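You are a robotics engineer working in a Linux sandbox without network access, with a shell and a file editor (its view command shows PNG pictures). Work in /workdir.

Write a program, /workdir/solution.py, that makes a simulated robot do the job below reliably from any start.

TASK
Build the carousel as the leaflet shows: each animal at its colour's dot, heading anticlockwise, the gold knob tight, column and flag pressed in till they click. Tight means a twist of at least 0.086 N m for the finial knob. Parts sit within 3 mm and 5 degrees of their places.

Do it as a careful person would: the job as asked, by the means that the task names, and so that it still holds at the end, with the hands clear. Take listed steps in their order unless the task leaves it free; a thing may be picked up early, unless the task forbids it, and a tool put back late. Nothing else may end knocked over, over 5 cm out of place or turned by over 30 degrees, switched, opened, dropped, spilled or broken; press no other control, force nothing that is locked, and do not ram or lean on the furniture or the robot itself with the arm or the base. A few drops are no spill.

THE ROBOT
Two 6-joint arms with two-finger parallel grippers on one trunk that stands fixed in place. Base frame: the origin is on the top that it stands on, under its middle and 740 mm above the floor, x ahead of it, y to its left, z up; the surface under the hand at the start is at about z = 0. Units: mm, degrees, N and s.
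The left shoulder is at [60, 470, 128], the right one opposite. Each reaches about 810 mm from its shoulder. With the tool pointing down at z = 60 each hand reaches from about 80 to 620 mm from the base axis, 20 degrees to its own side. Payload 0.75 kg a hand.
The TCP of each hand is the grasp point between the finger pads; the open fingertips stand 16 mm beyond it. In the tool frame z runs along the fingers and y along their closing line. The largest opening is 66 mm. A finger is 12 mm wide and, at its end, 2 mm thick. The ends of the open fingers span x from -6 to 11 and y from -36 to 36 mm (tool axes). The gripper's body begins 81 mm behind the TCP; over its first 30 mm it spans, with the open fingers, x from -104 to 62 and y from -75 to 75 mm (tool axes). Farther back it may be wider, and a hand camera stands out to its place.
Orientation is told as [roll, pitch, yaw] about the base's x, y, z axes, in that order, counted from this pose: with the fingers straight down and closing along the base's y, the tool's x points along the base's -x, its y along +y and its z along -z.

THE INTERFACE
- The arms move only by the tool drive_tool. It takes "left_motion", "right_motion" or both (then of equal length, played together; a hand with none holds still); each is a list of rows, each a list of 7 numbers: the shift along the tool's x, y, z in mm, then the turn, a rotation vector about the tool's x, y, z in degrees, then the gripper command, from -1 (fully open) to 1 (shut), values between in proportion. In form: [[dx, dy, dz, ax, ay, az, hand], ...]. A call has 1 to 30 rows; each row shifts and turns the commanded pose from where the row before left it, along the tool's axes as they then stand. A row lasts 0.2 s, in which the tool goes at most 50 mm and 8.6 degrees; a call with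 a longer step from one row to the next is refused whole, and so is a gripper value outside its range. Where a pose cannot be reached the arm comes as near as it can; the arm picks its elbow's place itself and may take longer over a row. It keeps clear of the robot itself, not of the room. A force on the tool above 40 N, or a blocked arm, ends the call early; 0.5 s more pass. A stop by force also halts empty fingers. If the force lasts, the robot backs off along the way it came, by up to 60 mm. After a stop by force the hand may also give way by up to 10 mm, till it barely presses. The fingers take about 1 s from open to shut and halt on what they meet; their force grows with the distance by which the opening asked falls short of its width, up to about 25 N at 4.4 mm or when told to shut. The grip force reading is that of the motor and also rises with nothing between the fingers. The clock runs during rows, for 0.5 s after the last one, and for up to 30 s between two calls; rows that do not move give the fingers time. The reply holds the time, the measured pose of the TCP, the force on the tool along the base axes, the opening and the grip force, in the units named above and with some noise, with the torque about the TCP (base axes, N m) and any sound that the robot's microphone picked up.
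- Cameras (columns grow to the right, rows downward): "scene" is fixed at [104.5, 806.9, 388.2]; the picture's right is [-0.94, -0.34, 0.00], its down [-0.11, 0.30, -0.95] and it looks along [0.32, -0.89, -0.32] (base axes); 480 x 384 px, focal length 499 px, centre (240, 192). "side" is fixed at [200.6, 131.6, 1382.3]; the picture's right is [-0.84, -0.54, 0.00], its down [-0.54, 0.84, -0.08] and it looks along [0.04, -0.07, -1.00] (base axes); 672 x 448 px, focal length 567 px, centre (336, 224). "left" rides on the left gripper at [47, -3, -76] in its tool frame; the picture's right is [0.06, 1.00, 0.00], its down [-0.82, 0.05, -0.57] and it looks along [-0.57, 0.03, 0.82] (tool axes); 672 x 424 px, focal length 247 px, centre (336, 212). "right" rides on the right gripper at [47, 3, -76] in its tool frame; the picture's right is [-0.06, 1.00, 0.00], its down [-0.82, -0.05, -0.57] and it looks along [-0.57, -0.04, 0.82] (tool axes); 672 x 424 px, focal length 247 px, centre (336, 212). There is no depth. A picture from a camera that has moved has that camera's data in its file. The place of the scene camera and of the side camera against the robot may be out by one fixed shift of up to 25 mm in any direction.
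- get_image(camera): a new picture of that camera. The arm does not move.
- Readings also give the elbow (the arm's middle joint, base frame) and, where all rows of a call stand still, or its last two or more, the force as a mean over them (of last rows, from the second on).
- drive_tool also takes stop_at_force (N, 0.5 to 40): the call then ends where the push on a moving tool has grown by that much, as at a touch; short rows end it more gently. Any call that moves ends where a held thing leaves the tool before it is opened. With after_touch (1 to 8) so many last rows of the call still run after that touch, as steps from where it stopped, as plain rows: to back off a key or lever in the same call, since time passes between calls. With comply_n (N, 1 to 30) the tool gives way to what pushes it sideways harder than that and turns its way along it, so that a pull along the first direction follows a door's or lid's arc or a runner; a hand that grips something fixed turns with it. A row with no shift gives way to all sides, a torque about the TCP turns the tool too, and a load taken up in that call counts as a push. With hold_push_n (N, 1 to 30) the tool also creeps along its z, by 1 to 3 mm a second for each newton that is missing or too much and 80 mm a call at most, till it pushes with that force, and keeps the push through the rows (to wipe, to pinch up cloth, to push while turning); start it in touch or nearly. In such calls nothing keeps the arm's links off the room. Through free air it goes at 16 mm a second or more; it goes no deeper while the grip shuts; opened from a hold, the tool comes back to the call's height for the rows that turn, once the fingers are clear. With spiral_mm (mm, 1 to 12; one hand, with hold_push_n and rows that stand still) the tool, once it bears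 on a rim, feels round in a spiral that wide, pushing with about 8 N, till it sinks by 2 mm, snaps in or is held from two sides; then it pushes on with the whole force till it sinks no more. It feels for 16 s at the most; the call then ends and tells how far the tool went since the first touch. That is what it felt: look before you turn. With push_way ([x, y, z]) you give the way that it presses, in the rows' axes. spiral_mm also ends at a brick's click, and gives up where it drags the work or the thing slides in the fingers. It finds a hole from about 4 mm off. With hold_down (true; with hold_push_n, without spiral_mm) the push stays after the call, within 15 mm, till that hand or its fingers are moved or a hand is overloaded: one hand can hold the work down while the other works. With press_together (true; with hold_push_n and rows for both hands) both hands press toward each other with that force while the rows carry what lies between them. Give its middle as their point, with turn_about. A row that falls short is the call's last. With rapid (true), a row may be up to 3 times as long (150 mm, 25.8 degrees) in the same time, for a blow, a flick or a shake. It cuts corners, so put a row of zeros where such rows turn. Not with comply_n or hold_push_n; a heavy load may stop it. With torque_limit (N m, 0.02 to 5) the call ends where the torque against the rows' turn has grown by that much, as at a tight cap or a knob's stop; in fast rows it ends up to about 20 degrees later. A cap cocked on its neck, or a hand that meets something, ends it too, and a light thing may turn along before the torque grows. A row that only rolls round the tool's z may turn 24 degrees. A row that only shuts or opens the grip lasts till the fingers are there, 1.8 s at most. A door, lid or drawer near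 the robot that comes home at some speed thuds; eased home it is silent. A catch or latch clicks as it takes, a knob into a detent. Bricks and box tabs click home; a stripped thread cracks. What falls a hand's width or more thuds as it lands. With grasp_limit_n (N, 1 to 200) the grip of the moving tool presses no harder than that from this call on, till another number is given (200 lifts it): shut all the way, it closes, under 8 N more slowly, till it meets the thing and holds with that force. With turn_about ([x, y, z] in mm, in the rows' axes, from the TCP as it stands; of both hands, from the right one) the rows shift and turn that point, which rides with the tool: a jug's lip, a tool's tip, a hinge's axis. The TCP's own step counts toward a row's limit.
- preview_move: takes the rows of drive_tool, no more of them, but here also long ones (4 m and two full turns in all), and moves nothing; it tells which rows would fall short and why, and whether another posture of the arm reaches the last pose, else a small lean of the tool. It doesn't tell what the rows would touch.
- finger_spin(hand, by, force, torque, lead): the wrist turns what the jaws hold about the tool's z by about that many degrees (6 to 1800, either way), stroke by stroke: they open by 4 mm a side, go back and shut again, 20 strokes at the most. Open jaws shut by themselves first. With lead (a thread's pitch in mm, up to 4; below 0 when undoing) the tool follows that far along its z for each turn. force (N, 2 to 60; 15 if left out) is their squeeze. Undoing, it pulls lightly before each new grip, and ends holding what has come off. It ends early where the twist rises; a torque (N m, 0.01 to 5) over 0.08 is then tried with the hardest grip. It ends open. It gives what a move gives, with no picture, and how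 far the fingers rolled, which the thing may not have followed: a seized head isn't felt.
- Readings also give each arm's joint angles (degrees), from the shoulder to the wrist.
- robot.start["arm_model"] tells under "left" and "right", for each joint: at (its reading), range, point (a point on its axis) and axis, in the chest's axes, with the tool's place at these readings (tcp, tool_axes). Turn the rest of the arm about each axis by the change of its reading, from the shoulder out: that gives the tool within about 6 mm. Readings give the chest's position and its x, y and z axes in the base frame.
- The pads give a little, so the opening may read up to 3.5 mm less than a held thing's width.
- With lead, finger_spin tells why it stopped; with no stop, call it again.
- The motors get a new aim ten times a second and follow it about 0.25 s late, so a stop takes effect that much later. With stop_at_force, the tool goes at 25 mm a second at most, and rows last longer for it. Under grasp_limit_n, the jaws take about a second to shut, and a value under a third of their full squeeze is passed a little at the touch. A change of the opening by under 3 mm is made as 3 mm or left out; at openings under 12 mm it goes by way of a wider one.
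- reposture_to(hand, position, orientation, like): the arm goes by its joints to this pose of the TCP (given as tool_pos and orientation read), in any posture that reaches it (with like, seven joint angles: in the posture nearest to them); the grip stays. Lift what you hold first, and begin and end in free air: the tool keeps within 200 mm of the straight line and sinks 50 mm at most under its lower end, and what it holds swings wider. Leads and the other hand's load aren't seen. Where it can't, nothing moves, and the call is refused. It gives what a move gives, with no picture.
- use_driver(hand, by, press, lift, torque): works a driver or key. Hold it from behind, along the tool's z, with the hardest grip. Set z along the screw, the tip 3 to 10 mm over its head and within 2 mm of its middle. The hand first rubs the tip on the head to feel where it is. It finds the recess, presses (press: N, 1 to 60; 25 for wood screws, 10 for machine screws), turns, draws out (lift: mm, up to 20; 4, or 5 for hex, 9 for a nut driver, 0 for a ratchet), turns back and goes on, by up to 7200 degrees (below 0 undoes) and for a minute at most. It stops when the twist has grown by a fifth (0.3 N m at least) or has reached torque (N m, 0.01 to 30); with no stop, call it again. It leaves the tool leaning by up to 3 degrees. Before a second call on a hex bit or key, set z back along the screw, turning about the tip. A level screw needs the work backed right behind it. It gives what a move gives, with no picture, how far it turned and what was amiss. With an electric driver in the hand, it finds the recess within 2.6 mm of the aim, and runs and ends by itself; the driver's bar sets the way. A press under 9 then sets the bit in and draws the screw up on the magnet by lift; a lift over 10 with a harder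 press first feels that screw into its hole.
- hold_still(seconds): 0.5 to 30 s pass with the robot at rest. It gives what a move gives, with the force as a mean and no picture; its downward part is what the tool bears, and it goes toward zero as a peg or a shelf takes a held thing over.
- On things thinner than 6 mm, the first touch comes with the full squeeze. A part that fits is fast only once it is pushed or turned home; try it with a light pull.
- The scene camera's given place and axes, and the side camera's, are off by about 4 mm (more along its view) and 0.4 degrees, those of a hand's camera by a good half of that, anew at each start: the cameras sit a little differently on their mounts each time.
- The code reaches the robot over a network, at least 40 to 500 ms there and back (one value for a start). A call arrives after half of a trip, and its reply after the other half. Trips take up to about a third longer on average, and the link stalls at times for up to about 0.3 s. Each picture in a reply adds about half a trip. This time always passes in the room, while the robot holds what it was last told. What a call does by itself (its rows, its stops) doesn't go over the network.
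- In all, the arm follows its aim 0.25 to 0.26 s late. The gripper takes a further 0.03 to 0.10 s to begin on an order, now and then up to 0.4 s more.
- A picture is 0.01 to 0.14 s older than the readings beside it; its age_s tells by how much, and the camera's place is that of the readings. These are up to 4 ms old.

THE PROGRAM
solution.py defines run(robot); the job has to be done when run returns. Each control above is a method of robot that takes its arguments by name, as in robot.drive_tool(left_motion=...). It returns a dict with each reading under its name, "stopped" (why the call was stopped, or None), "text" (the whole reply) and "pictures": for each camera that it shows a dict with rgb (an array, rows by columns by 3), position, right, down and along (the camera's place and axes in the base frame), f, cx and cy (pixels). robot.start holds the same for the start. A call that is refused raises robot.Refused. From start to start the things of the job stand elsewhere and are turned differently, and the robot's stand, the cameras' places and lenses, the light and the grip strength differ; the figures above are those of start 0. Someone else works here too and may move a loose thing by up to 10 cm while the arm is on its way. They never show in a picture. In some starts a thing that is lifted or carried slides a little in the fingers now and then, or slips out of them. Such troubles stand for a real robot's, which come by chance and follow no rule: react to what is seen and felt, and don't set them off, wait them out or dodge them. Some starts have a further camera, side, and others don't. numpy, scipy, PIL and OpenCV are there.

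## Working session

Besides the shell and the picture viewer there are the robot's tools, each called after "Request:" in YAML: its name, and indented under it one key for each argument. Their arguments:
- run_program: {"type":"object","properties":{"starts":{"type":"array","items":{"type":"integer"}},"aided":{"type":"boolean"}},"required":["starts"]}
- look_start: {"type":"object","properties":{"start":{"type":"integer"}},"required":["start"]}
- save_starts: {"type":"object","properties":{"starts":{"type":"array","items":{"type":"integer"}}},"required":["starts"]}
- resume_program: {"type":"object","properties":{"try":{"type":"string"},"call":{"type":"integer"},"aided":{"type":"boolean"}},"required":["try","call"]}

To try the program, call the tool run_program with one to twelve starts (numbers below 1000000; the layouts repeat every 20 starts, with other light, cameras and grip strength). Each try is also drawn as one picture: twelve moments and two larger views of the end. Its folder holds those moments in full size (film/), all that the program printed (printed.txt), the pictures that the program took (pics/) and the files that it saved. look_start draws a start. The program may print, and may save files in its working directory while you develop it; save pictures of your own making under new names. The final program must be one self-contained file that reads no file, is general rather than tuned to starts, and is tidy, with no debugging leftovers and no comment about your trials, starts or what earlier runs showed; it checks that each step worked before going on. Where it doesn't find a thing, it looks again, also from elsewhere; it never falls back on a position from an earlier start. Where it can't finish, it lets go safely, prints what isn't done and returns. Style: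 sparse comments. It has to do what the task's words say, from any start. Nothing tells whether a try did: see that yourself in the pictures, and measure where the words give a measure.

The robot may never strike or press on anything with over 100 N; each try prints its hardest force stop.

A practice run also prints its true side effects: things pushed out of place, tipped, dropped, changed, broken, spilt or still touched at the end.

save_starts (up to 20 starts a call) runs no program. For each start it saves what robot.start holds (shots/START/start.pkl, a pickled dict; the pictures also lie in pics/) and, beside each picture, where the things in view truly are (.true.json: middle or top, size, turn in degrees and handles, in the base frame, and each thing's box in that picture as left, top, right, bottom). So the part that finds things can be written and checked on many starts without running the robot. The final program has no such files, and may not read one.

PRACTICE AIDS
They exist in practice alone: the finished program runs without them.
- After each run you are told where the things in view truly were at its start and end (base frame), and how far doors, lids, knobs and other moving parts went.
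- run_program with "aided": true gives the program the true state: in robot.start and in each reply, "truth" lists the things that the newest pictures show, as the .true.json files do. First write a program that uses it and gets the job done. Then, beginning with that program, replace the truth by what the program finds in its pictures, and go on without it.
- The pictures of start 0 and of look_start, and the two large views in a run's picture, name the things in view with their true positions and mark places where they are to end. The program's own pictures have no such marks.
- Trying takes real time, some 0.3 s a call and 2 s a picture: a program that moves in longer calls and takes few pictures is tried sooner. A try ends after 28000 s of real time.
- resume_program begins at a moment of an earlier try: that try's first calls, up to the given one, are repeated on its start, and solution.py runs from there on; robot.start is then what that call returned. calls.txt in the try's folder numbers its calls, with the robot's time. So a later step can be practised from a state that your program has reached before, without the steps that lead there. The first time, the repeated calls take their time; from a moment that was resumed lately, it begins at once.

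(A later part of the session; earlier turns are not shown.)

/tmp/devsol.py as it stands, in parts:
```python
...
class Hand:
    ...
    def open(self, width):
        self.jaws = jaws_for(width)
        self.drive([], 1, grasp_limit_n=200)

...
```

Request:
run_program:
  starts: [200,202,204,206,207,208,211,212,213,215,217,218]
  aided: false

```text
start 200: the program ran to its end; ended at 1776 s after 978 calls; force stops 0; side effects: none; picture: runs/022_start200/film.png
truly, at the start (base frame, mm): carousel plinth middle [298.0, 32.0, 20.0], turned 169.0 degrees; wooden elephant middle [254.0, 356.0, 37.0], turned -92.0 degrees; wooden tiger middle [249.0, 250.0, 37.0], turned -92.0 degrees; wooden turtle middle [319.0, 355.0, 33.0], turned -92.0 degrees; wooden tapir middle [314.0, 244.0, 36.0], turned -92.0 degrees; striped pole middle [405.0, 383.0, 63.0], turned 178.0 degrees; striped pole middle [403.0, 327.0, 63.0], turned 178.0 degrees; striped pole middle [400.0, 271.0, 63.0], turned 178.0 degrees; striped pole middle [398.0, 215.0, 63.0], turned 178.0 degrees; carousel canopy middle [354.0, -298.0, 24.0], turned -177.0 degrees; centre column middle [251.0, -185.0, 82.0], turned -97.0 degrees; finial knob middle [223.0, -262.0, 16.0], turned 173.0 degrees; pennant flag middle [224.0, -347.0, 28.0], turned -97.0 degrees; carousel parts tray middle [332.0, 302.0, 13.0], turned -92.0 degrees; carousel parts tray middle [323.0, -274.0, 10.0], turned -97.0 degrees; carousel leaflet middle [595.0, 15.0, 133.0], turned -91.0 degrees
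truly, at the end (base frame, mm): carousel plinth middle [298.0, 21.0, 20.0], turned 168.0 degrees; wooden elephant middle [306.0, 75.0, 55.0], turned 168.0 degrees; wooden tiger middle [245.0, 32.0, 55.0], turned -103.0 degrees; wooden turtle middle [289.0, -34.0, 51.0], turned -12.0 degrees; wooden tapir middle [353.0, 12.0, 54.0], turned 78.0 degrees; striped pole middle [258.0, 84.0, 81.0], turned 133.0 degrees; striped pole middle [362.0, 61.0, 81.0], turned 142.0 degrees; striped pole middle [235.0, -20.0, 81.0], turned 139.0 degrees; striped pole middle [339.0, -42.0, 81.0], turned 111.0 degrees; carousel canopy middle [299.0, 20.0, 145.0], turned 168.0 degrees; centre column middle [298.0, 21.0, 100.0], turned -104.0 degrees; finial knob middle [298.0, 21.0, 177.0], turned 157.0 degrees; pennant flag middle [303.0, 28.0, 206.0], turned 61.0 degrees; carousel parts tray middle [323.0, -274.0, 10.0], turned -97.0 degrees; carousel parts tray middle [332.0, 302.0, 13.0], turned -92.0 degrees
trouble: the tapir does not go in
trouble: the canopy is not where it was
the carousel is built

start 202: the program ran to its end; ended at 1639 s after 1104 calls; force stops 0; side effects: none; picture: runs/022_start202/film.png
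truly, at the start (base frame, mm): carousel plinth middle [363.0, 27.0, 20.0], turned -28.0 degrees; wooden elephant middle [242.0, 361.0, 37.0], turned -90.0 degrees; wooden tiger middle [242.0, 255.0, 37.0], turned -90.0 degrees; wooden turtle middle [307.0, 363.0, 33.0], turned -90.0 degrees; wooden tapir middle [307.0, 251.0, 36.0], turned -90.0 degrees; striped pole middle [392.0, 394.0, 63.0], turned -180.0 degrees; striped pole middle [392.0, 338.0, 63.0], turned -180.0 degrees; striped pole middle [392.0, 282.0, 63.0], turned -180.0 degrees; striped pole middle [392.0, 226.0, 63.0], turned -180.0 degrees; carousel canopy middle [353.0, -288.0, 24.0], turned -176.0 degrees; centre column middle [249.0, -176.0, 82.0], turned -96.0 degrees; finial knob middle [222.0, -253.0, 16.0], turned 174.0 degrees; pennant flag middle [223.0, -338.0, 28.0], turned -96.0 degrees; carousel parts tray middle [322.0, 310.0, 13.0], turned -90.0 degrees; carousel parts tray middle [322.0, -264.0, 10.0], turned -96.0 degrees; carousel leaflet middle [597.0, 30.0, 133.0], turned -90.0 degrees
truly, at the end (base frame, mm): carousel plinth middle [369.0, 14.0, 20.0], turned -30.0 degrees; wooden elephant middle [345.0, -35.0, 55.0], turned -30.0 degrees; wooden tiger middle [416.0, -13.0, 55.0], turned 60.0 degrees; wooden turtle middle [394.0, 64.0, 51.0], turned 150.0 degrees; wooden tapir middle [319.0, 38.0, 54.0], turned -120.0 degrees; striped pole middle [349.0, 87.0, 81.0], turned 131.0 degrees; striped pole middle [296.0, -5.0, 81.0], turned 125.0 degrees; striped pole middle [441.0, 34.0, 81.0], turned 105.0 degrees; striped pole middle [388.0, -58.0, 81.0], turned 130.0 degrees; carousel canopy middle [368.0, 14.0, 145.0], turned -121.0 degrees; centre column middle [369.0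, 14.0, 100.0], turned -121.0 degrees; finial knob middle [369.0, 14.0, 177.0], turned -171.0 degrees; pennant flag middle [369.0, 23.0, 206.0], turned 90.0 degrees; carousel parts tray middle [322.0, 310.0, 13.0], turned -90.0 degrees; carousel parts tray middle [322.0, -264.0, 10.0], turned -96.0 degrees
trouble: the tapir does not go home
the carousel is built

start 204: the program ran to its end; ended at 1580 s after 901 calls; force stops 0; side effects: none; picture: runs/022_start204/film.png
truly, at the start (base frame, mm): carousel plinth middle [290.0, 69.0, 20.0], turned 105.0 degrees; wooden elephant middle [242.0, 411.0, 37.0], turned -90.0 degrees; wooden tiger middle [242.0, 305.0, 37.0], turned -90.0 degrees; wooden turtle middle [307.0, 412.0, 33.0], turned -90.0 degrees; wooden tapir middle [307.0, 301.0, 36.0], turned -90.0 degrees; striped pole middle [392.0, 444.0, 63.0], turned 180.0 degrees; striped pole middle [392.0, 388.0, 63.0], turned 180.0 degrees; striped pole middle [392.0, 332.0, 63.0], turned 180.0 degrees; striped pole middle [392.0, 276.0, 63.0], turned 180.0 degrees; carousel canopy middle [347.0, -207.0, 24.0], turned -168.0 degrees; centre column middle [228.0, -111.0, 82.0], turned -88.0 degrees; finial knob middle [213.0, -191.0, 16.0], turned -178.0 degrees; pennant flag middle [225.0, -275.0, 28.0], turned -88.0 degrees; carousel parts tray middle [313.0, -188.0, 10.0], turned -88.0 degrees; carousel leaflet middle [586.0, 80.0, 133.0], turned -87.0 degrees; carousel parts tray middle [322.0, 360.0, 13.0], turned -90.0 degrees
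truly, at the end (base frame, mm): carousel plinth middle [288.0, 68.0, 20.0], turned 104.0 degrees; wooden elephant middle [341.0, 85.0, 55.0], turned 103.0 degrees; wooden tiger middle [275.0, 122.0, 55.0], turned -166.0 degrees; wooden turtle middle [236.0, 53.0, 51.0], turned -76.0 degrees; wooden tapir middle [305.0, 16.0, 54.0], turned 13.0 degrees; striped pole middle [224.0, 108.0, 81.0], turned 127.0 degrees; striped pole middle [328.0, 132.0, 81.0], turned 144.0 degrees; striped pole middle [248.0, 4.0, 81.0], turned 173.0 degrees; striped pole middle [352.0, 29.0, 81.0], turned 69.0 degrees; carousel canopy middle [288.0, 68.0, 145.0], turned -78.0 degrees; centre column middle [288.0, 68.0, 100.0], turned -76.0 degrees; finial knob middle [288.0, 68.0, 177.0], turned -167.0 degrees; pennant flag middle [286.0, 77.0, 206.0], turned 105.0 degrees; carousel parts tray middle [322.0, 360.0, 13.0], turned -90.0 degrees; carousel parts tray middle [312.0, -188.0, 10.0], turned -88.0 degrees
trouble: the column is not between the fingers
trouble: the elephant has swung in the fingers
trouble: the turtle is not where it was
trouble: the canopy is not where it was
the carousel is built

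start 206: the program ran to its end; ended at 1396 s after 872 calls; force stops 0; side effects: none; picture: runs/022_start206/film.png
truly, at the start (base frame, mm): carousel plinth middle [294.0, 52.0, 20.0], turned 73.0 degrees; wooden elephant middle [242.0, 361.0, 37.0], turned -90.0 degrees; wooden tiger middle [242.0, 255.0, 37.0], turned -90.0 degrees; wooden turtle middle [307.0, 362.0, 33.0], turned -90.0 degrees; wooden tapir middle [307.0, 251.0, 36.0], turned -90.0 degrees; striped pole middle [392.0, 394.0, 63.0], turned 180.0 degrees; striped pole middle [392.0, 338.0, 63.0], turned 180.0 degrees; striped pole middle [392.0, 282.0, 63.0], turned 180.0 degrees; striped pole middle [392.0, 226.0, 63.0], turned 180.0 degrees; carousel canopy middle [356.0, -270.0, 24.0], turned -170.0 degrees; centre column middle [240.0, -170.0, 82.0], turned -90.0 degrees; finial knob middle [222.0, -250.0, 16.0], turned 180.0 degrees; pennant flag middle [232.0, -334.0, 28.0], turned -90.0 degrees; carousel parts tray middle [322.0, -250.0, 10.0], turned -90.0 degrees; carousel parts tray middle [322.0, 310.0, 13.0], turned -90.0 degrees; carousel leaflet middle [578.0, -22.0, 133.0], turned -91.0 degrees
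truly, at the end (base frame, mm): carousel plinth middle [291.0, 48.0, 20.0], turned 74.0 degrees; wooden elephant middle [345.0, 37.0, 55.0], turned 74.0 degrees; wooden tiger middle [306.0, 101.0, 55.0], turned 164.0 degrees; wooden turtle middle [238.0, 61.0, 51.0], turned -106.0 degrees; wooden tapir middle [280.0, -6.0, 54.0], turned -16.0 degrees; striped pole middle [255.0, 114.0, 81.0], turned 132.0 degrees; striped pole middle [225.0, 12.0, 81.0], turned 151.0 degrees; striped pole middle [357.0, 84.0, 81.0], turned 161.0 degrees; striped pole middle [327.0, -18.0, 81.0], turned 108.0 degrees; carousel canopy middle [291.0, 48.0, 145.0], turned -107.0 degrees; centre column middle [291.0, 48.0, 100.0], turned -108.0 degrees; finial knob middle [291.0, 48.0, 177.0], turned 45.0 degrees; pennant flag middle [296.0, 56.0, 206.0], turned 59.0 degrees; carousel parts tray middle [322.0, 310.0, 13.0], turned -90.0 degrees; carousel parts tray middle [322.0, -250.0, 10.0], turned -90.0 degrees
trouble: the canopy does not go home
the carousel is built

start 207: the program ran to its end; ended at 1367 s after 869 calls; force stops 0; side effects: none; picture: runs/022_start207/film.png
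truly, at the start (base frame, mm): carousel plinth middle [315.0, 77.0, 20.0], turned -168.0 degrees; wooden elephant middle [207.0, 410.0, 37.0], turned -91.0 degrees; wooden tiger middle [206.0, 304.0, 37.0], turned -91.0 degrees; wooden turtle middle [272.0, 411.0, 33.0], turned -91.0 degrees; wooden tapir middle [270.0, 299.0, 36.0], turned -91.0 degrees; striped pole middle [357.0, 441.0, 63.0], turned 179.0 degrees; striped pole middle [357.0, 385.0, 63.0], turned 179.0 degrees; striped pole middle [356.0, 329.0, 63.0], turned 179.0 degrees; striped pole middle [355.0, 273.0, 63.0], turned 179.0 degrees; carousel canopy middle [294.0, -204.0, 24.0], turned -167.0 degrees; centre column middle [172.0, -111.0, 82.0], turned -87.0 degrees; finial knob middle [159.0, -191.0, 16.0], turned -177.0 degrees; pennant flag middle [173.0, -275.0, 28.0], turned -87.0 degrees; carousel parts tray middle [259.0, -186.0, 10.0], turned -87.0 degrees; carousel leaflet middle [542.0, 33.0, 133.0], turned -91.0 degrees; carousel parts tray middle [286.0, 358.0, 13.0], turned -91.0 degrees
truly, at the end (base frame, mm): carousel plinth middle [311.0, 75.0, 20.0], turned -169.0 degrees; wooden elephant middle [296.0, 129.0, 55.0], turned -169.0 degrees; wooden tiger middle [257.0, 65.0, 55.0], turned -79.0 degrees; wooden turtle middle [323.0, 22.0, 51.0], turned 10.0 degrees; wooden tapir middle [364.0, 89.0, 54.0], turned 101.0 degrees; striped pole middle [249.0, 117.0, 81.0], turned 117.0 degrees; striped pole middle [353.0, 137.0, 81.0], turned 142.0 degrees; striped pole middle [269.0, 13.0, 81.0], turned 146.0 degrees; striped pole middle [373.0, 33.0, 81.0], turned 100.0 degrees; carousel canopy middle [311.0, 76.0, 145.0], turned 100.0 degrees; centre column middle [311.0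, 75.0, 100.0], turned -80.0 degrees; finial knob middle [311.0, 75.0, 177.0], turned -166.0 degrees; pennant flag middle [317.0, 81.0, 206.0], turned 43.0 degrees; carousel parts tray middle [286.0, 358.0, 13.0], turned -91.0 degrees; carousel parts tray middle [259.0, -185.0, 10.0], turned -87.0 degrees
trouble: the canopy does not go home
the carousel is built

start 208: the program ran to its end; ended at 1385 s after 939 calls; force stops 0; side effects: none; picture: runs/022_start208/film.png
truly, at the start (base frame, mm): carousel plinth middle [353.0, 15.0, 20.0], turned 86.0 degrees; wooden elephant middle [254.0, 337.0, 37.0], turned -93.0 degrees; wooden tiger middle [248.0, 231.0, 37.0], turned -93.0 degrees; wooden turtle middle [319.0, 335.0, 33.0], turned -93.0 degrees; wooden tapir middle [313.0, 224.0, 36.0], turned -93.0 degrees; striped pole middle [405.0, 362.0, 63.0], turned 177.0 degrees; striped pole middle [402.0, 306.0, 63.0], turned 177.0 degrees; striped pole middle [399.0, 250.0, 63.0], turned 177.0 degrees; striped pole middle [396.0, 194.0, 63.0], turned 177.0 degrees; carousel canopy middle [347.0, -288.0, 24.0], turned -178.0 degrees; centre column middle [245.0, -174.0, 82.0], turned -98.0 degrees; finial knob middle [217.0, -250.0, 16.0], turned 172.0 degrees; pennant flag middle [216.0, -335.0, 28.0], turned -98.0 degrees; carousel parts tray middle [316.0, -264.0, 10.0], turned -98.0 degrees; carousel parts tray middle [331.0, 282.0, 13.0], turned -93.0 degrees; carousel leaflet middle [588.0, 31.0, 133.0], turned -88.0 degrees
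truly, at the end (base frame, mm): carousel plinth middle [351.0, 11.0, 20.0], turned 85.0 degrees; wooden elephant middle [406.0, 11.0, 55.0], turned 86.0 degrees; wooden tiger middle [356.0, 66.0, 55.0], turned 175.0 degrees; wooden turtle middle [296.0, 14.0, 51.0], turned -95.0 degrees; wooden tapir middle [350.0, -44.0, 54.0], turned -5.0 degrees; striped pole middle [304.0, 69.0, 81.0], turned 123.0 degrees; striped pole middle [409.0, 59.0, 81.0], turned 159.0 degrees; striped pole middle [294.0, -37.0, 81.0], turned 159.0 degrees; striped pole middle [399.0, -46.0, 81.0], turned 138.0 degrees; carousel canopy middle [352.0, 11.0, 145.0], turned 174.0 degrees; centre column middle [351.0, 11.0, 100.0], turned -97.0 degrees; finial knob middle [351.0, 11.0, 177.0], turned -21.0 degrees; pennant flag middle [350.0, 20.0, 206.0], turned 99.0 degrees; carousel parts tray middle [316.0, -264.0, 10.0], turned -98.0 degrees; carousel parts tray middle [331.0, 282.0, 13.0], turned -93.0 degrees
trouble: the column is not between the fingers
trouble: the column is not between the fingers
trouble: the canopy is not where it was
the carousel is built

start 211: the program ran to its end; ended at 1293 s after 860 calls; force stops 0; side effects: none; picture: runs/022_start211/film.png
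truly, at the start (base frame, mm): carousel plinth middle [200.0, 91.0, 20.0], turned -99.0 degrees; wooden elephant middle [211.0, 400.0, 37.0], turned -91.0 degrees; wooden tiger middle [209.0, 294.0, 37.0], turned -91.0 degrees; wooden turtle middle [276.0, 400.0, 33.0], turned -91.0 degrees; wooden tapir middle [273.0, 289.0, 36.0], turned -91.0 degrees; striped pole middle [361.0, 430.0, 63.0], turned 179.0 degrees; striped pole middle [360.0, 374.0, 63.0], turned 179.0 degrees; striped pole middle [359.0, 318.0, 63.0], turned 179.0 degrees; striped pole middle [358.0, 262.0, 63.0], turned 179.0 degrees; carousel canopy middle [284.0, -224.0, 24.0], turned -170.0 degrees; centre column middle [168.0, -124.0, 82.0], turned -90.0 degrees; finial knob middle [150.0, -204.0, 16.0], turned -180.0 degrees; pennant flag middle [161.0, -288.0, 28.0], turned -90.0 degrees; carousel leaflet middle [547.0, 80.0, 133.0], turned -90.0 degrees; carousel parts tray middle [250.0, -204.0, 10.0], turned -90.0 degrees; carousel parts tray middle [290.0, 348.0, 13.0], turned -91.0 degrees
truly, at the end (base frame, mm): carousel plinth middle [196.0, 86.0, 20.0], turned -98.0 degrees; wooden elephant middle [141.0, 90.0, 55.0], turned -99.0 degrees; wooden tiger middle [189.0, 31.0, 55.0], turned -8.0 degrees; wooden turtle middle [251.0, 80.0, 51.0], turned 81.0 degrees; wooden tapir middle [200.0, 141.0, 54.0], turned 172.0 degrees; striped pole middle [152.0, 146.0, 81.0], turned 123.0 degrees; striped pole middle [256.0, 131.0, 81.0], turned 126.0 degrees; striped pole middle [136.0, 41.0, 81.0], turned 126.0 degrees; striped pole middle [241.0, 26.0, 81.0], turned 130.0 degrees; carousel canopy middle [196.0, 85.0, 145.0], turned 171.0 degrees; centre column middle [196.0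, 86.0, 100.0], turned -100.0 degrees; finial knob middle [196.0, 86.0, 177.0], turned 61.0 degrees; pennant flag middle [193.0, 94.0, 206.0], turned 110.0 degrees; carousel parts tray middle [290.0, 347.0, 13.0], turned -91.0 degrees; carousel parts tray middle [250.0, -204.0, 10.0], turned -90.0 degrees; carousel leaflet middle [547.0, 80.0, 133.0], turned -90.0 degrees
the carousel is built

start 212: the program ran to its end; ended at 1291 s after 882 calls; force stops 0; side effects: none; picture: runs/022_start212/film.png
truly, at the start (base frame, mm): carousel plinth middle [318.0, 13.0, 20.0], turned 178.0 degrees; wooden elephant middle [264.0, 357.0, 37.0], turned -94.0 degrees; wooden tiger middle [257.0, 251.0, 37.0], turned -94.0 degrees; wooden turtle middle [329.0, 354.0, 33.0], turned -94.0 degrees; wooden tapir middle [322.0, 243.0, 36.0], turned -94.0 degrees; striped pole middle [415.0, 380.0, 63.0], turned 176.0 degrees; striped pole middle [412.0, 324.0, 63.0], turned 176.0 degrees; striped pole middle [408.0, 269.0, 63.0], turned 176.0 degrees; striped pole middle [405.0, 213.0, 63.0], turned 176.0 degrees; carousel canopy middle [347.0, -259.0, 24.0], turned -159.0 degrees; centre column middle [213.0, -183.0, 82.0], turned -79.0 degrees; finial knob middle [211.0, -265.0, 16.0], turned -169.0 degrees; pennant flag middle [237.0, -345.0, 28.0], turned -79.0 degrees; carousel parts tray middle [309.0, -246.0, 10.0], turned -79.0 degrees; carousel parts tray middle [340.0, 301.0, 13.0], turned -94.0 degrees; carousel leaflet middle [597.0, 30.0, 133.0], turned -90.0 degrees
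truly, at the end (base frame, mm): carousel plinth middle [319.0, 5.0, 20.0], turned 177.0 degrees; wooden elephant middle [317.0, 60.0, 55.0], turned 177.0 degrees; wooden tiger middle [264.0, 8.0, 55.0], turned -93.0 degrees; wooden turtle middle [318.0, -50.0, 51.0], turned -3.0 degrees; wooden tapir middle [373.0, 7.0, 54.0], turned 87.0 degrees; striped pole middle [268.0, 61.0, 81.0], turned 126.0 degrees; striped pole middle [374.0, 55.0, 81.0], turned 130.0 degrees; striped pole middle [263.0, -45.0, 81.0], turned 135.0 degrees; striped pole middle [369.0, -50.0, 81.0], turned 134.0 degrees; carousel canopy middle [319.0, 5.0, 145.0], turned -94.0 degrees; centre column middle [319.0, 5.0, 100.0], turned -92.0 degrees; finial knob middle [319.0, 5.0, 177.0], turned -177.0 degrees; pennant flag middle [322.0, 14.0, 206.0], turned 65.0 degrees; carousel parts tray middle [309.0, -246.0, 10.0], turned -79.0 degrees; carousel parts tray middle [340.0, 301.0, 13.0], turned -94.0 degrees
the carousel is built

start 213: the program ran to its end; ended at 1416 s after 894 calls; force stops 0; side effects: none; picture: runs/022_start213/film.png
truly, at the start (base frame, mm): carousel plinth middle [319.0, -36.0, 20.0], turned -175.0 degrees; wooden elephant middle [258.0, 288.0, 37.0], turned -89.0 degrees; wooden tiger middle [259.0, 182.0, 37.0], turned -89.0 degrees; wooden turtle middle [323.0, 290.0, 33.0], turned -89.0 degrees; wooden tapir middle [324.0, 179.0, 36.0], turned -89.0 degrees; striped pole middle [407.0, 323.0, 63.0], turned -179.0 degrees; striped pole middle [408.0, 267.0, 63.0], turned -179.0 degrees; striped pole middle [409.0, 211.0, 63.0], turned -179.0 degrees; striped pole middle [409.0, 155.0, 63.0], turned -179.0 degrees; carousel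 canopy middle [360.0, -342.0, 24.0], turned -176.0 degrees; centre column middle [255.0, -231.0, 82.0], turned -96.0 degrees; finial knob middle [229.0, -308.0, 16.0], turned 174.0 degrees; pennant flag middle [231.0, -393.0, 28.0], turned -96.0 degrees; carousel parts tray middle [338.0, 238.0, 13.0], turned -89.0 degrees; carousel parts tray middle [329.0, -318.0, 10.0], turned -96.0 degrees; carousel leaflet middle [596.0, -50.0, 133.0], turned -89.0 degrees
truly, at the end (base frame, mm): carousel plinth middle [319.0, -41.0, 20.0], turned -176.0 degrees; wooden elephant middle [312.0, 14.0, 55.0], turned -177.0 degrees; wooden tiger middle [264.0, -44.0, 55.0], turned -87.0 degrees; wooden turtle middle [326.0, -96.0, 51.0], turned 4.0 degrees; wooden tapir middle [374.0, -33.0, 54.0], turned 94.0 degrees; striped pole middle [263.0, 9.0, 81.0], turned 140.0 degrees; striped pole middle [369.0, 16.0, 81.0], turned 137.0 degrees; striped pole middle [270.0, -97.0, 81.0], turned 154.0 degrees; striped pole middle [376.0, -90.0, 81.0], turned -95.0 degrees; carousel canopy middle [319.0, -40.0, 145.0], turned -177.0 degrees; centre column middle [319.0, -41.0, 100.0], turned -85.0 degrees; finial knob middle [319.0, -41.0, 177.0], turned 174.0 degrees; pennant flag middle [323.0, -33.0, 206.0], turned 62.0 degrees; carousel parts tray middle [328.0, -319.0, 10.0], turned -96.0 degrees; carousel parts tray middle [338.0, 238.0, 13.0], turned -89.0 degrees
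the carousel is built

start 215: the program ran to its end; ended at 1209 s after 884 calls; force stops 0; side effects: none; picture: runs/022_start215/film.png
truly, at the start (base frame, mm): carousel plinth middle [271.0, 34.0, 20.0], turned 20.0 degrees; wooden elephant middle [267.0, 349.0, 37.0], turned -94.0 degrees; wooden tiger middle [260.0, 243.0, 37.0], turned -94.0 degrees; wooden turtle middle [332.0, 347.0, 33.0], turned -94.0 degrees; wooden tapir middle [324.0, 235.0, 36.0], turned -94.0 degrees; striped pole middle [418.0, 373.0, 63.0], turned 176.0 degrees; striped pole middle [415.0, 317.0, 63.0], turned 176.0 degrees; striped pole middle [411.0, 261.0, 63.0], turned 176.0 degrees; striped pole middle [408.0, 205.0, 63.0], turned 176.0 degrees; carousel canopy middle [350.0, -277.0, 24.0], turned -171.0 degrees; centre column middle [235.0, -175.0, 82.0], turned -91.0 degrees; finial knob middle [216.0, -255.0, 16.0], turned 179.0 degrees; pennant flag middle [225.0, -339.0, 28.0], turned -91.0 degrees; carousel parts tray middle [316.0, -257.0, 10.0], turned -91.0 degrees; carousel parts tray middle [343.0, 293.0, 13.0], turned -94.0 degrees; carousel leaflet middle [597.0, 30.0, 133.0], turned -90.0 degrees
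truly, at the end (base frame, mm): carousel plinth middle [270.0, 34.0, 20.0], turned 20.0 degrees; wooden elephant middle [293.0, -16.0, 55.0], turned 20.0 degrees; wooden tiger middle [321.0, 53.0, 55.0], turned 110.0 degrees; wooden turtle middle [248.0, 85.0, 51.0], turned -160.0 degrees; wooden tapir middle [219.0, 12.0, 54.0], turned -70.0 degrees; striped pole middle [201.0, 66.0, 81.0], turned 121.0 degrees; striped pole middle [301.0, 102.0, 81.0], turned 136.0 degrees; striped pole middle [238.0, -34.0, 81.0], turned -169.0 degrees; striped pole middle [337.0, 2.0, 81.0], turned 109.0 degrees; carousel canopy middle [269.0, 34.0, 145.0], turned -161.0 degrees; centre column middle [270.0, 34.0, 100.0], turned -68.0 degrees; finial knob middle [270.0, 34.0, 177.0], turned 165.0 degrees; pennant flag middle [274.0, 42.0, 206.0], turned 64.0 degrees; carousel parts tray middle [316.0, -257.0, 10.0], turned -91.0 degrees; carousel parts tray middle [342.0, 293.0, 13.0], turned -94.0 degrees
the carousel is built

start 217: the program ran to its end; ended at 1339 s after 875 calls; force stops 0; side effects: none; picture: runs/022_start217/film.png
truly, at the start (base frame, mm): carousel plinth middle [352.0, -12.0, 20.0], turned 29.0 degrees; wooden elephant middle [253.0, 308.0, 37.0], turned -90.0 degrees; wooden tiger middle [253.0, 202.0, 37.0], turned -90.0 degrees; wooden turtle middle [318.0, 310.0, 33.0], turned -90.0 degrees; wooden tapir middle [318.0, 198.0, 36.0], turned -90.0 degrees; striped pole middle [403.0, 341.0, 63.0], turned 180.0 degrees; striped pole middle [403.0, 285.0, 63.0], turned 180.0 degrees; striped pole middle [403.0, 229.0, 63.0], turned 180.0 degrees; striped pole middle [403.0, 173.0, 63.0], turned 180.0 degrees; carousel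 canopy middle [351.0, -327.0, 24.0], turned -176.0 degrees; centre column middle [247.0, -215.0, 82.0], turned -96.0 degrees; finial knob middle [220.0, -292.0, 16.0], turned 174.0 degrees; pennant flag middle [221.0, -377.0, 28.0], turned -96.0 degrees; carousel parts tray middle [320.0, -304.0, 10.0], turned -96.0 degrees; carousel parts tray middle [333.0, 257.0, 13.0], turned -90.0 degrees; carousel leaflet middle [597.0, -20.0, 133.0], turned -90.0 degrees
truly, at the end (base frame, mm): carousel plinth middle [349.0, -24.0, 20.0], turned 31.0 degrees; wooden elephant middle [380.0, -69.0, 55.0], turned 31.0 degrees; wooden tiger middle [396.0, 5.0, 55.0], turned 121.0 degrees; wooden turtle middle [319.0, 22.0, 51.0], turned -150.0 degrees; wooden tapir middle [303.0, -55.0, 54.0], turned -59.0 degrees; striped pole middle [276.0, -5.0, 81.0], turned 136.0 degrees; striped pole middle [367.0, 49.0, 81.0], turned 135.0 degrees; striped pole middle [330.0, -96.0, 81.0], turned 140.0 degrees; striped pole middle [421.0, -42.0, 81.0], turned 90.0 degrees; carousel canopy middle [349.0, -24.0, 145.0], turned -150.0 degrees; centre column middle [349.0, -24.0, 100.0], turned -59.0 degrees; finial knob middle [349.0, -24.0, 177.0], turned 159.0 degrees; pennant flag middle [354.0, -16.0, 206.0], turned 55.0 degrees; carousel parts tray middle [320.0, -304.0, 10.0], turned -96.0 degrees; carousel parts tray middle [333.0, 257.0, 13.0], turned -90.0 degrees
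the carousel is built

start 218: the program ran to its end; ended at 1251 s after 876 calls; force stops 0; side effects: none; picture: runs/022_start218/film.png
truly, at the start (base frame, mm): carousel plinth middle [323.0, 30.0, 20.0], turned -17.0 degrees; wooden elephant middle [242.0, 361.0, 37.0], turned -90.0 degrees; wooden tiger middle [242.0, 255.0, 37.0], turned -90.0 degrees; wooden turtle middle [307.0, 362.0, 33.0], turned -90.0 degrees; wooden tapir middle [307.0, 251.0, 36.0], turned -90.0 degrees; striped pole middle [392.0, 394.0, 63.0], turned 180.0 degrees; striped pole middle [392.0, 338.0, 63.0], turned 180.0 degrees; striped pole middle [392.0, 282.0, 63.0], turned 180.0 degrees; striped pole middle [392.0, 226.0, 63.0], turned 180.0 degrees; carousel canopy middle [358.0, -280.0, 24.0], turned -169.0 degrees; centre column middle [240.0, -182.0, 82.0], turned -89.0 degrees; finial knob middle [224.0, -262.0, 16.0], turned -179.0 degrees; pennant flag middle [235.0, -346.0, 28.0], turned -89.0 degrees; carousel parts tray middle [324.0, -261.0, 10.0], turned -89.0 degrees; carousel leaflet middle [585.0, 21.0, 133.0], turned -91.0 degrees; carousel parts tray middle [322.0, 310.0, 13.0], turned -90.0 degrees
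truly, at the end (base frame, mm): carousel plinth middle [325.0, 20.0, 20.0], turned -20.0 degrees; wooden elephant middle [310.0, -33.0, 55.0], turned -20.0 degrees; wooden tiger middle [376.0, 1.0, 55.0], turned 70.0 degrees; wooden turtle middle [341.0, 73.0, 51.0], turned 160.0 degrees; wooden tapir middle [272.0, 35.0, 54.0], turned -110.0 degrees; striped pole middle [293.0, 88.0, 81.0], turned 129.0 degrees; striped pole middle [257.0, -12.0, 81.0], turned 136.0 degrees; striped pole middle [393.0, 52.0, 81.0], turned 116.0 degrees; striped pole middle [357.0, -48.0, 81.0], turned 177.0 degrees; carousel canopy middle [325.0, 19.0, 145.0], turned -110.0 degrees; centre column middle [325.0, 20.0, 100.0], turned -109.0 degrees; finial knob middle [325.0, 20.0, 177.0], turned 173.0 degrees; pennant flag middle [330.0, 27.0, 206.0], turned 53.0 degrees; carousel parts tray middle [322.0, 310.0, 13.0], turned -90.0 degrees; carousel parts tray middle [323.0, -261.0, 10.0], turned -89.0 degrees
the carousel is built
```

```bash
cd /workdir; ls runs/022_start204 runs/022_start204/film; ls runs/022_start204/pics | wc -l; head -c 1500 runs/022_start204/calls.txt; echo; cat runs/022_start204/printed.txt; cp solution.py dev/v7/solution_022.py; md5sum solution.py
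```

```text
runs/022_start204:
calls.txt
film
film.png
pics
printed.txt
solution.py

runs/022_start204/film:
00_0s.png
01_60s.png
02_122s.png
03_169s.png
04_256s.png
05_367s.png
06_568s.png
07_790s.png
08_973s.png
09_1149s.png
10_1423s.png
11_1580s.png
412
1 4.0 s drive_tool
2 7.8 s drive_tool
3 8.2 s get_image
4 12.1 s drive_tool
5 12.4 s get_image
6 16.7 s drive_tool
7 17.1 s get_image
8 22.6 s drive_tool
9 22.9 s get_image
10 27.1 s drive_tool
11 27.4 s get_image
12 30.9 s drive_tool
13 31.2 s get_image
14 34.9 s drive_tool
15 35.2 s get_image
16 54.3 s drive_tool
17 54.6 s get_image
18 60.2 s drive_tool
19 60.5 s get_image
20 64.3 s drive_tool
21 68.4 s drive_tool
22 68.7 s get_image
23 72.2 s drive_tool
24 72.5 s get_image
25 77.5 s drive_tool
26 77.9 s get_image
27 81.7 s drive_tool
28 82.1 s get_image
29 84.9 s drive_tool
30 85.3 s get_image
31 89.4 s drive_tool
32 89.7 s get_image
33 96.6 s drive_tool
34 96.9 s get_image
35 103.7 s drive_tool
36 104.0 s get_image
37 109.2 s drive_tool
38 113.7 s drive_tool
39 114.9 s drive_tool
40 115.2 s get_image
41 117.4 s drive_tool
42 117.8 s get_image
43 119.2 s drive_tool
44 120.4 s drive_tool
45 121.6 s drive_tool
46 123.2 s drive_tool
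47 124.7 s drive_tool
48 126.1 s drive_tool
49 128.1 s drive_tool
50 132.6 s drive_tool
51 135.2 s drive_tool
52 135.5 s get_image
53 143.0 s drive_tool
54 143.3 s get_image
55 151.9 s drive_tool
56 152.3 s get_image
57 160.6 s drive_tool
58 160.9 s get_image
59 168.8 s drive_tool
60 169.1 s get_image
61 178.0 s drive_tool
62 178.3 s get_image
63 186.7 s drive_tool
64 187.0 s get_image
65 193.9 s drive_tool
66 194.2 s get_image
67 203.2 s drive_tool
68 203.5 s get_image
69 212.0 s drive_tool
70 212.3 s get_image
71 220.4 s drive_tool
72 220.7 s ge
trouble: the column is not between the fingers
trouble: the elephant has swung in the fingers
trouble: the turtle is not where it was
trouble: the canopy is not where it was
the carousel is built
27b87e1421a725feda3621f779892530  solution.py
```

View /workdir/runs/022_start204/film.png

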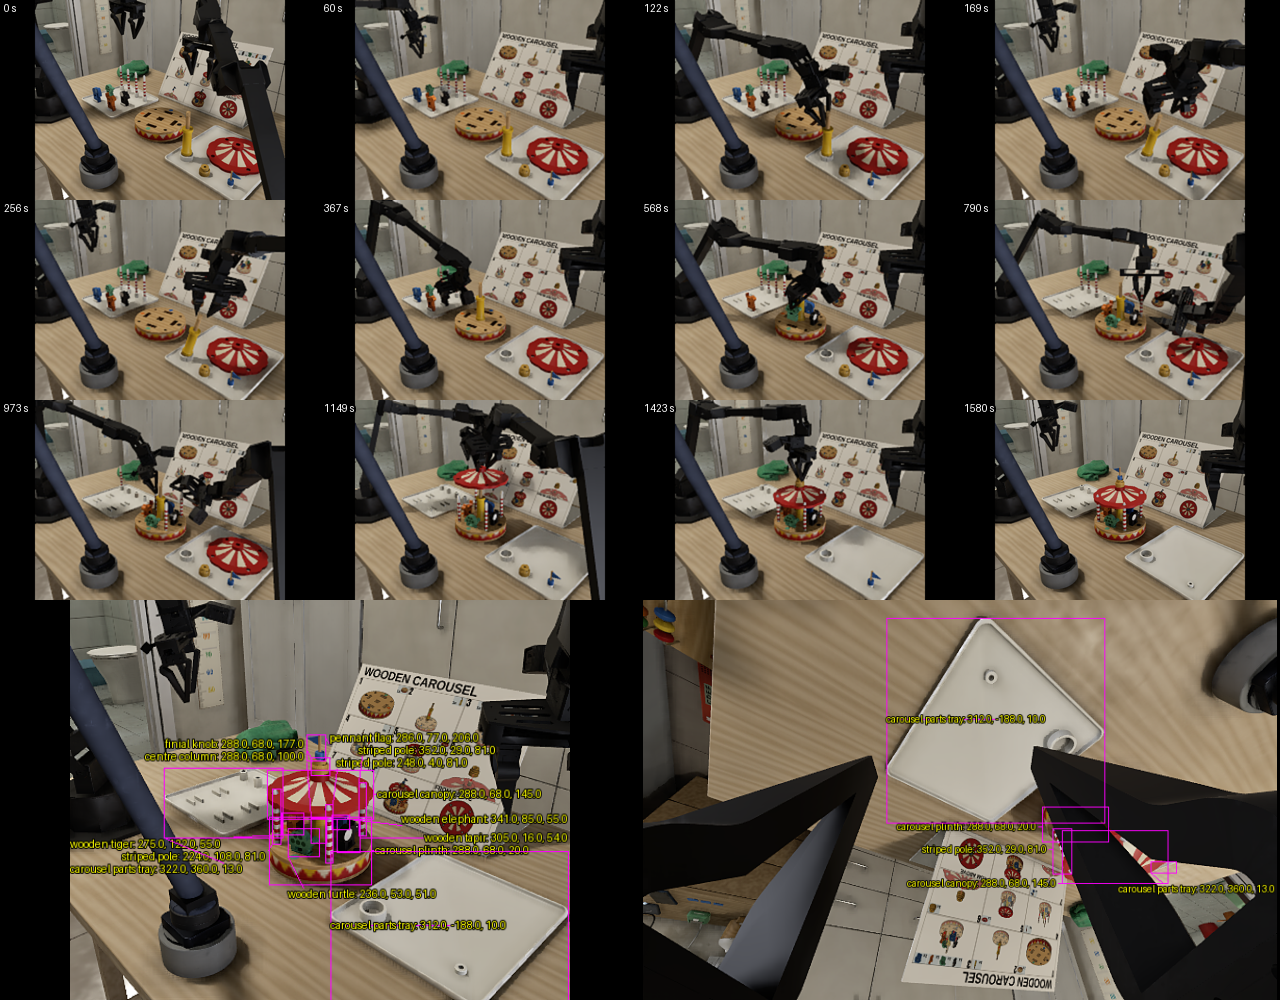

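```bash
cd /workdir/dev; cat > chk.py <<'E'
"end poses (copied from the run's reply) against the seats: name: plinth, elephant, tiger, turtle, tapir, 4 poles, canopy, column, knob, flag"
import sys,numpy as np
def rz(d): a=np.radians(d); return np.array([[np.cos(a),-np.sin(a)],[np.sin(a),np.cos(a)]])
w=lambda d,p=360:(d+p/2)%p-p/2
for line in open(sys.argv[1]):
    n,rest=line.split(':'); R=[list(map(float,x.split())) for x in rest.split(';')]
    p=np.array(R[0][:2]); y=R[0][3]; out=[]
    loc=lambda r:rz(-y)@(np.array(r[:2])-p)
    for name,r,k,z in zip(('ele','tig','tur','tap'),R[1:5],(3,0,1,2),(55,55,51,54)):
        l=rz(-90*k)@loc(r); out.append('%s r%.0f t%.0f z%+.0f y%+.0f'%(name,l[0]-55,l[1],r[2]-z,w(r[3]-y-90*k-90)))
    pe=[min(np.hypot(*(loc(r)-rz(90*k+45)@[75,0])) for k in range(4)) for r in R[5:9]]
    c,col,kn,fl=R[9:13]; fo=np.array(fl[:2])-rz(fl[3])@[8.8,0]
    print(n,'|'.join(out),'| poles %.1f z%+.0f'%(max(pe),max(r[2] for r in R[5:9])-81),'| can %.1f z%+.0f y%+.0f'%(np.hypot(*loc(c)),c[2]-145,w(c[3]-y,90)),'| col %.1f z%+.0f y%+.0f'%(np.hypot(*loc(col)),col[2]-100,w(col[3]-y,90)),'| knob %.1f z%+.0f'%(np.hypot(*loc(kn)),kn[2]-177),'| flag %.1f z%+.0f'%(np.hypot(*(fo-p)),fl[2]-206))
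E
cat > /tmp/e022.txt <<'E'
200:298 21 20 168;306 75 55 168;245 32 55 -103;289 -34 51 -12;353 12 54 78;258 84 81;362 61 81;235 -20 81;339 -42 81;299 20 145 168;298 21 100 -104;298 21 177;303 28 206 61
202:369 14 20 -30;345 -35 55 -30;416 -13 55 60;394 64 51 150;319 38 54 -120;349 87 81;296 -5 81;441 34 81;388 -58 81;368 14 145 -121;369 14 100 -121;369 14 177;369 23 206 90
204:288 68 20 104;341 85 55 103;275 122 55 -166;236 53 51 -76;305 16 54 13;224 108 81;328 132 81;248 4 81;352 29 81;288 68 145 -78;288 68 100 -76;288 68 177;286 77 206 105
206:291 48 20 74;345 37 55 74;306 101 55 164;238 61 51 -106;280 -6 54 -16;255 114 81;225 12 81;357 84 81;327 -18 81;291 48 145 -107;291 48 100 -108;291 48 177;296 56 206 59
207:311 75 20 -169;296 129 55 -169;257 65 55 -79;323 22 51 10;364 89 54 101;249 117 81;353 137 81;269 13 81;373 33 81;311 76 145 100;311 75 100 -80;311 75 177;317 81 206 43
208:351 11 20 85;406 11 55 86;356 66 55 175;296 14 51 -95;350 -44 54 -5;304 69 81;409 59 81;294 -37 81;399 -46 81;352 11 145 174;351 11 100 -97;351 11 177;350 20 206 99
211:196 86 20 -98;141 90 55 -99;189 31 55 -8;251 80 51 81;200 141 54 172;152 146 81;256 131 81;136 41 81;241 26 81;196 85 145 171;196 86 100 -100;196 86 177;193 94 206 110
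212:319 5 20 177;317 60 55 177;264 8 55 -93;318 -50 51 -3;373 7 54 87;268 61 81;374 55 81;263 -45 81;369 -50 81;319 5 145 -94;319 5 100 -92;319 5 177;322 14 206 65
213:319 -41 20 -176;312 14 55 -177;264 -44 55 -87;326 -96 51 4;374 -33 54 94;263 9 81;369 16 81;270 -97 81;376 -90 81;319 -40 145 -177;319 -41 100 -85;319 -41 177;323 -33 206 62
215:270 34 20 20;293 -16 55 20;321 53 55 110;248 85 51 -160;219 12 54 -70;201 66 81;301 102 81;238 -34 81;337 2 81;269 34 145 -161;270 34 100 -68;270 34 177;274 42 206 64
217:349 -24 20 31;380 -69 55 31;396 5 55 121;319 22 51 -150;303 -55 54 -59;276 -5 81;367 49 81;330 -96 81;421 -42 81;349 -24 145 -150;349 -24 100 -59;349 -24 177;354 -16 206 55
218:325 20 20 -20;310 -33 55 -20;376 1 55 70;341 73 51 160;272 35 54 -110;293 88 81;257 -12 81;393 52 81;357 -48 81;325 19 145 -110;325 20 100 -109;325 20 177;330 27 206 53
E
python3 chk.py /tmp/e022.txt; cat mont.py; ls ../runs/022_start204/pics | sed -n 1,60p | xargs
```

```text
200 ele r-1 t3 z+0 y+0|tig r-1 t0 z+0 y-1|tur r1 t3 z+0 y+0|tap r1 t3 z+0 y+0 | poles 1.4 z+0 | can 1.4 z+0 y+0 | col 0.0 z+0 y-2 | knob 0.0 z+0 | flag 1.0 z+0
202 ele r-1 t4 z+0 y+0|tig r-1 t0 z+0 y+0|tur r1 t3 z+0 y+0|tap r0 t4 z+0 y+0 | poles 0.8 z+0 | can 1.0 z+0 y-1 | col 0.0 z+0 y-1 | knob 0.0 z+0 | flag 0.2 z+0
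204 ele r1 t4 z+0 y-1|tig r1 t-0 z+0 y+0|tur r-1 t2 z+0 y+0|tap r-0 t4 z+0 y-1 | poles 1.4 z+0 | can 0.0 z+0 y-2 | col 0.0 z+0 y+0 | knob 0.0 z+0 | flag 0.6 z+0
206 ele r-0 t4 z+0 y+0|tig r0 t0 z+0 y+0|tur r-0 t2 z+0 y+0|tap r-0 t4 z+0 y+0 | poles 0.5 z+0 | can 0.0 z+0 y-1 | col 0.0 z+0 y-2 | knob 0.0 z+0 | flag 0.7 z+0
207 ele r1 t4 z+0 y+0|tig r-0 t-0 z+0 y+0|tur r-1 t2 z+0 y-1|tap r-0 t4 z+0 y+0 | poles 0.2 z+0 | can 1.0 z+0 y-1 | col 0.0 z+0 y-1 | knob 0.0 z+0 | flag 0.4 z+0
208 ele r-0 t5 z+0 y+1|tig r0 t-0 z+0 y+0|tur r0 t2 z+0 y+0|tap r-0 t4 z+0 y+0 | poles 1.3 z+0 | can 1.0 z+0 y-1 | col 0.0 z+0 y-2 | knob 0.0 z+0 | flag 0.5 z+0
211 ele r0 t4 z+0 y-1|tig r0 t1 z+0 y+0|tur r0 t2 z+0 y-1|tap r0 t4 z+0 y+0 | poles 1.1 z+0 | can 1.0 z+0 y-1 | col 0.0 z+0 y-2 | knob 0.0 z+0 | flag 0.3 z+0
212 ele r-0 t5 z+0 y+0|tig r0 t-0 z+0 y+0|tur r-0 t2 z+0 y+0|tap r-1 t5 z+0 y+0 | poles 0.9 z+0 | can 0.0 z+0 y-1 | col 0.0 z+0 y+1 | knob 0.0 z+0 | flag 1.3 z+0
213 ele r0 t3 z+0 y-1|tig r0 t-1 z+0 y-1|tur r0 t3 z+0 y+0|tap r0 t4 z+0 y+0 | poles 1.0 z+0 | can 1.0 z+0 y-1 | col 0.0 z+0 y+1 | knob 0.0 z+0 | flag 0.3 z+0
215 ele r-0 t5 z+0 y+0|tig r-1 t0 z+0 y+0|tur r0 t3 z+0 y+0|tap r0 t3 z+0 y+0 | poles 1.1 z+0 | can 1.0 z+0 y-1 | col 0.0 z+0 y+2 | knob 0.0 z+0 | flag 0.2 z+0
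217 ele r-0 t3 z+0 y+0|tig r0 t1 z+0 y+0|tur r-0 t2 z+0 y-1|tap r0 t3 z+0 y+0 | poles 1.2 z+0 | can 0.0 z+0 y-1 | col 0.0 z+0 y+0 | knob 0.0 z+0 | flag 0.8 z+0
218 ele r-0 t4 z+0 y+0|tig r-1 t-0 z+0 y+0|tur r0 t3 z+0 y+0|tap r-0 t4 z+0 y+0 | poles 0.3 z+0 | can 1.0 z+0 y+0 | col 0.0 z+0 y+1 | knob 0.0 z+0 | flag 0.3 z+0
import sys,cv2,numpy as np
def mont(ims,out,cols=2,labels=None):
    h=max(i.shape[0] for i in ims);w=max(i.shape[1] for i in ims)
    L=[]
    for k,i in enumerate(ims):
        c=np.zeros((h,w,3),np.uint8);c[:i.shape[0],:i.shape[1]]=i
        if labels: cv2.putText(c,str(labels[k]),(4,16),0,.55,(255,0,255),2)
        L.append(c)
    while len(L)%cols: L.append(np.zeros_like(c))
    cv2.imwrite(out,np.vstack([np.hstack(L[i:i+cols]) for i in range(0,len(L),cols)]))
if __name__=='__main__':
    cols=int(sys.argv[1]); fs=sys.argv[2:]
    mont([cv2.imread(f) for f in fs],'/tmp/m.png',cols,[f.split('/')[-1][:-4] for f in fs])
000_left.json 000_left.png 000_right.json 000_right.png 000_scene.json 000_scene.png 000_side.json 000_side.png 004_left.json 004_left.png 006_left.json 006_left.png 009_left.json 009_left.png 012_left.json 012_left.png 014_left.json 014_left.png 017_left.json 017_left.png 019_left.json 019_left.png 022_left.json 022_left.png 025_left.json 025_left.png 029_right.json 029_right.png 031_right.json 031_right.png 034_right.json 034_right.png 036_right.json 036_right.png 039_right.json 039_right.png 041_right.json 041_right.png 044_right.json 044_right.png 047_right.json 047_right.png 052_left.json 052_left.png 055_left.json 055_left.png 068_right.json 068_right.png 071_right.json 071_right.png 074_right.json 074_right.png 077_right.json 077_right.png 079_right.json 079_right.png 083_right.json 083_right.png 085_right.json 085_right.png
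```

```bash
cd /workdir/runs/022_start204; python3 ../../dev/mont.py 3 pics/04[17]_right.png pics/052_left.png pics/055_left.png film/02_122s.png film/03_169s.png; cp /tmp/m.png /tmp/m204.png; cd ../022_start208; ls film; ls pics/*.png | sed -n 15,60p | xargs -n1 basename | xargs; sed -n 36,110p calls.txt | xargs
```

```text
00_0s.png
01_56s.png
02_96s.png
03_145s.png
04_221s.png
05_307s.png
06_485s.png
07_680s.png
08_897s.png
09_1050s.png
10_1226s.png
11_1385s.png
031_right.png 034_right.png 036_right.png 039_right.png 041_right.png 044_right.png 048_right.png 050_right.png 061_right.png 064_right.png 067_right.png 070_right.png 079_right.png 082_right.png 085_right.png 087_right.png 093_right.png 096_right.png 098_left.png 101_left.png 103_left.png 105_left.png 108_left.png 111_right.png 115_left.png 116_right.png 118_left.png 119_right.png 158_left.png 159_right.png 164_left.png 166_left.png 171_left.png 175_left.png 179_right.png 180_left.png 182_right.png 183_left.png 223_right.png 224_left.png 228_right.png 229_left.png 234_left.png 236_left.png 241_left.png 245_left.png
36 90.9 s drive_tool 37 91.0 s get_image 38 93.0 s drive_tool 39 93.1 s get_image 40 94.3 s drive_tool 41 95.3 s drive_tool 42 96.3 s drive_tool 43 97.7 s drive_tool 44 99.0 s drive_tool 45 100.2 s drive_tool 46 102.0 s drive_tool 47 103.9 s drive_tool 48 104.0 s get_image 49 111.6 s drive_tool 50 111.7 s get_image 51 116.0 s drive_tool 52 117.0 s drive_tool 53 117.2 s get_image 54 119.1 s drive_tool 55 119.2 s get_image 56 120.4 s drive_tool 57 121.4 s drive_tool 58 122.8 s drive_tool 59 123.8 s drive_tool 60 125.2 s drive_tool 61 127.0 s drive_tool 62 129.2 s drive_tool 63 129.4 s get_image 64 137.1 s drive_tool 65 137.2 s get_image 66 141.0 s drive_tool 67 142.0 s drive_tool 68 142.1 s get_image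 69 144.1 s drive_tool 70 144.2 s get_image 71 145.4 s drive_tool 72 146.8 s drive_tool 73 148.0 s drive_tool 74 150.3 s drive_tool 75 150.4 s get_image 76 154.6 s drive_tool 77 154.7 s get_image 78 159.2 s drive_tool 79 159.3 s get_image 80 164.8 s drive_tool 81 164.9 s get_image 82 167.6 s drive_tool 83 167.7 s get_image 84 171.1 s drive_tool 85 171.2 s get_image 86 178.3 s drive_tool 87 178.4 s get_image 88 182.8 s drive_tool 89 186.9 s drive_tool 90 187.0 s get_image 91 199.2 s drive_tool 92 200.6 s drive_tool 93 200.7 s get_image 94 200.9 s get_image 95 202.4 s drive_tool 96 202.6 s get_image 97 202.7 s get_image 98 203.9 s drive_tool 99 204.8 s drive_tool 100 205.6 s drive_tool 101 206.4 s drive_tool 102 207.2 s drive_tool 103 208.0 s drive_tool 104 208.8 s drive_tool 105 209.7 s drive_tool 106 210.5 s drive_tool 107 211.3 s drive_tool 108 212.1 s drive_tool 109 212.9 s drive_tool 110 213.8 s drive_tool
```

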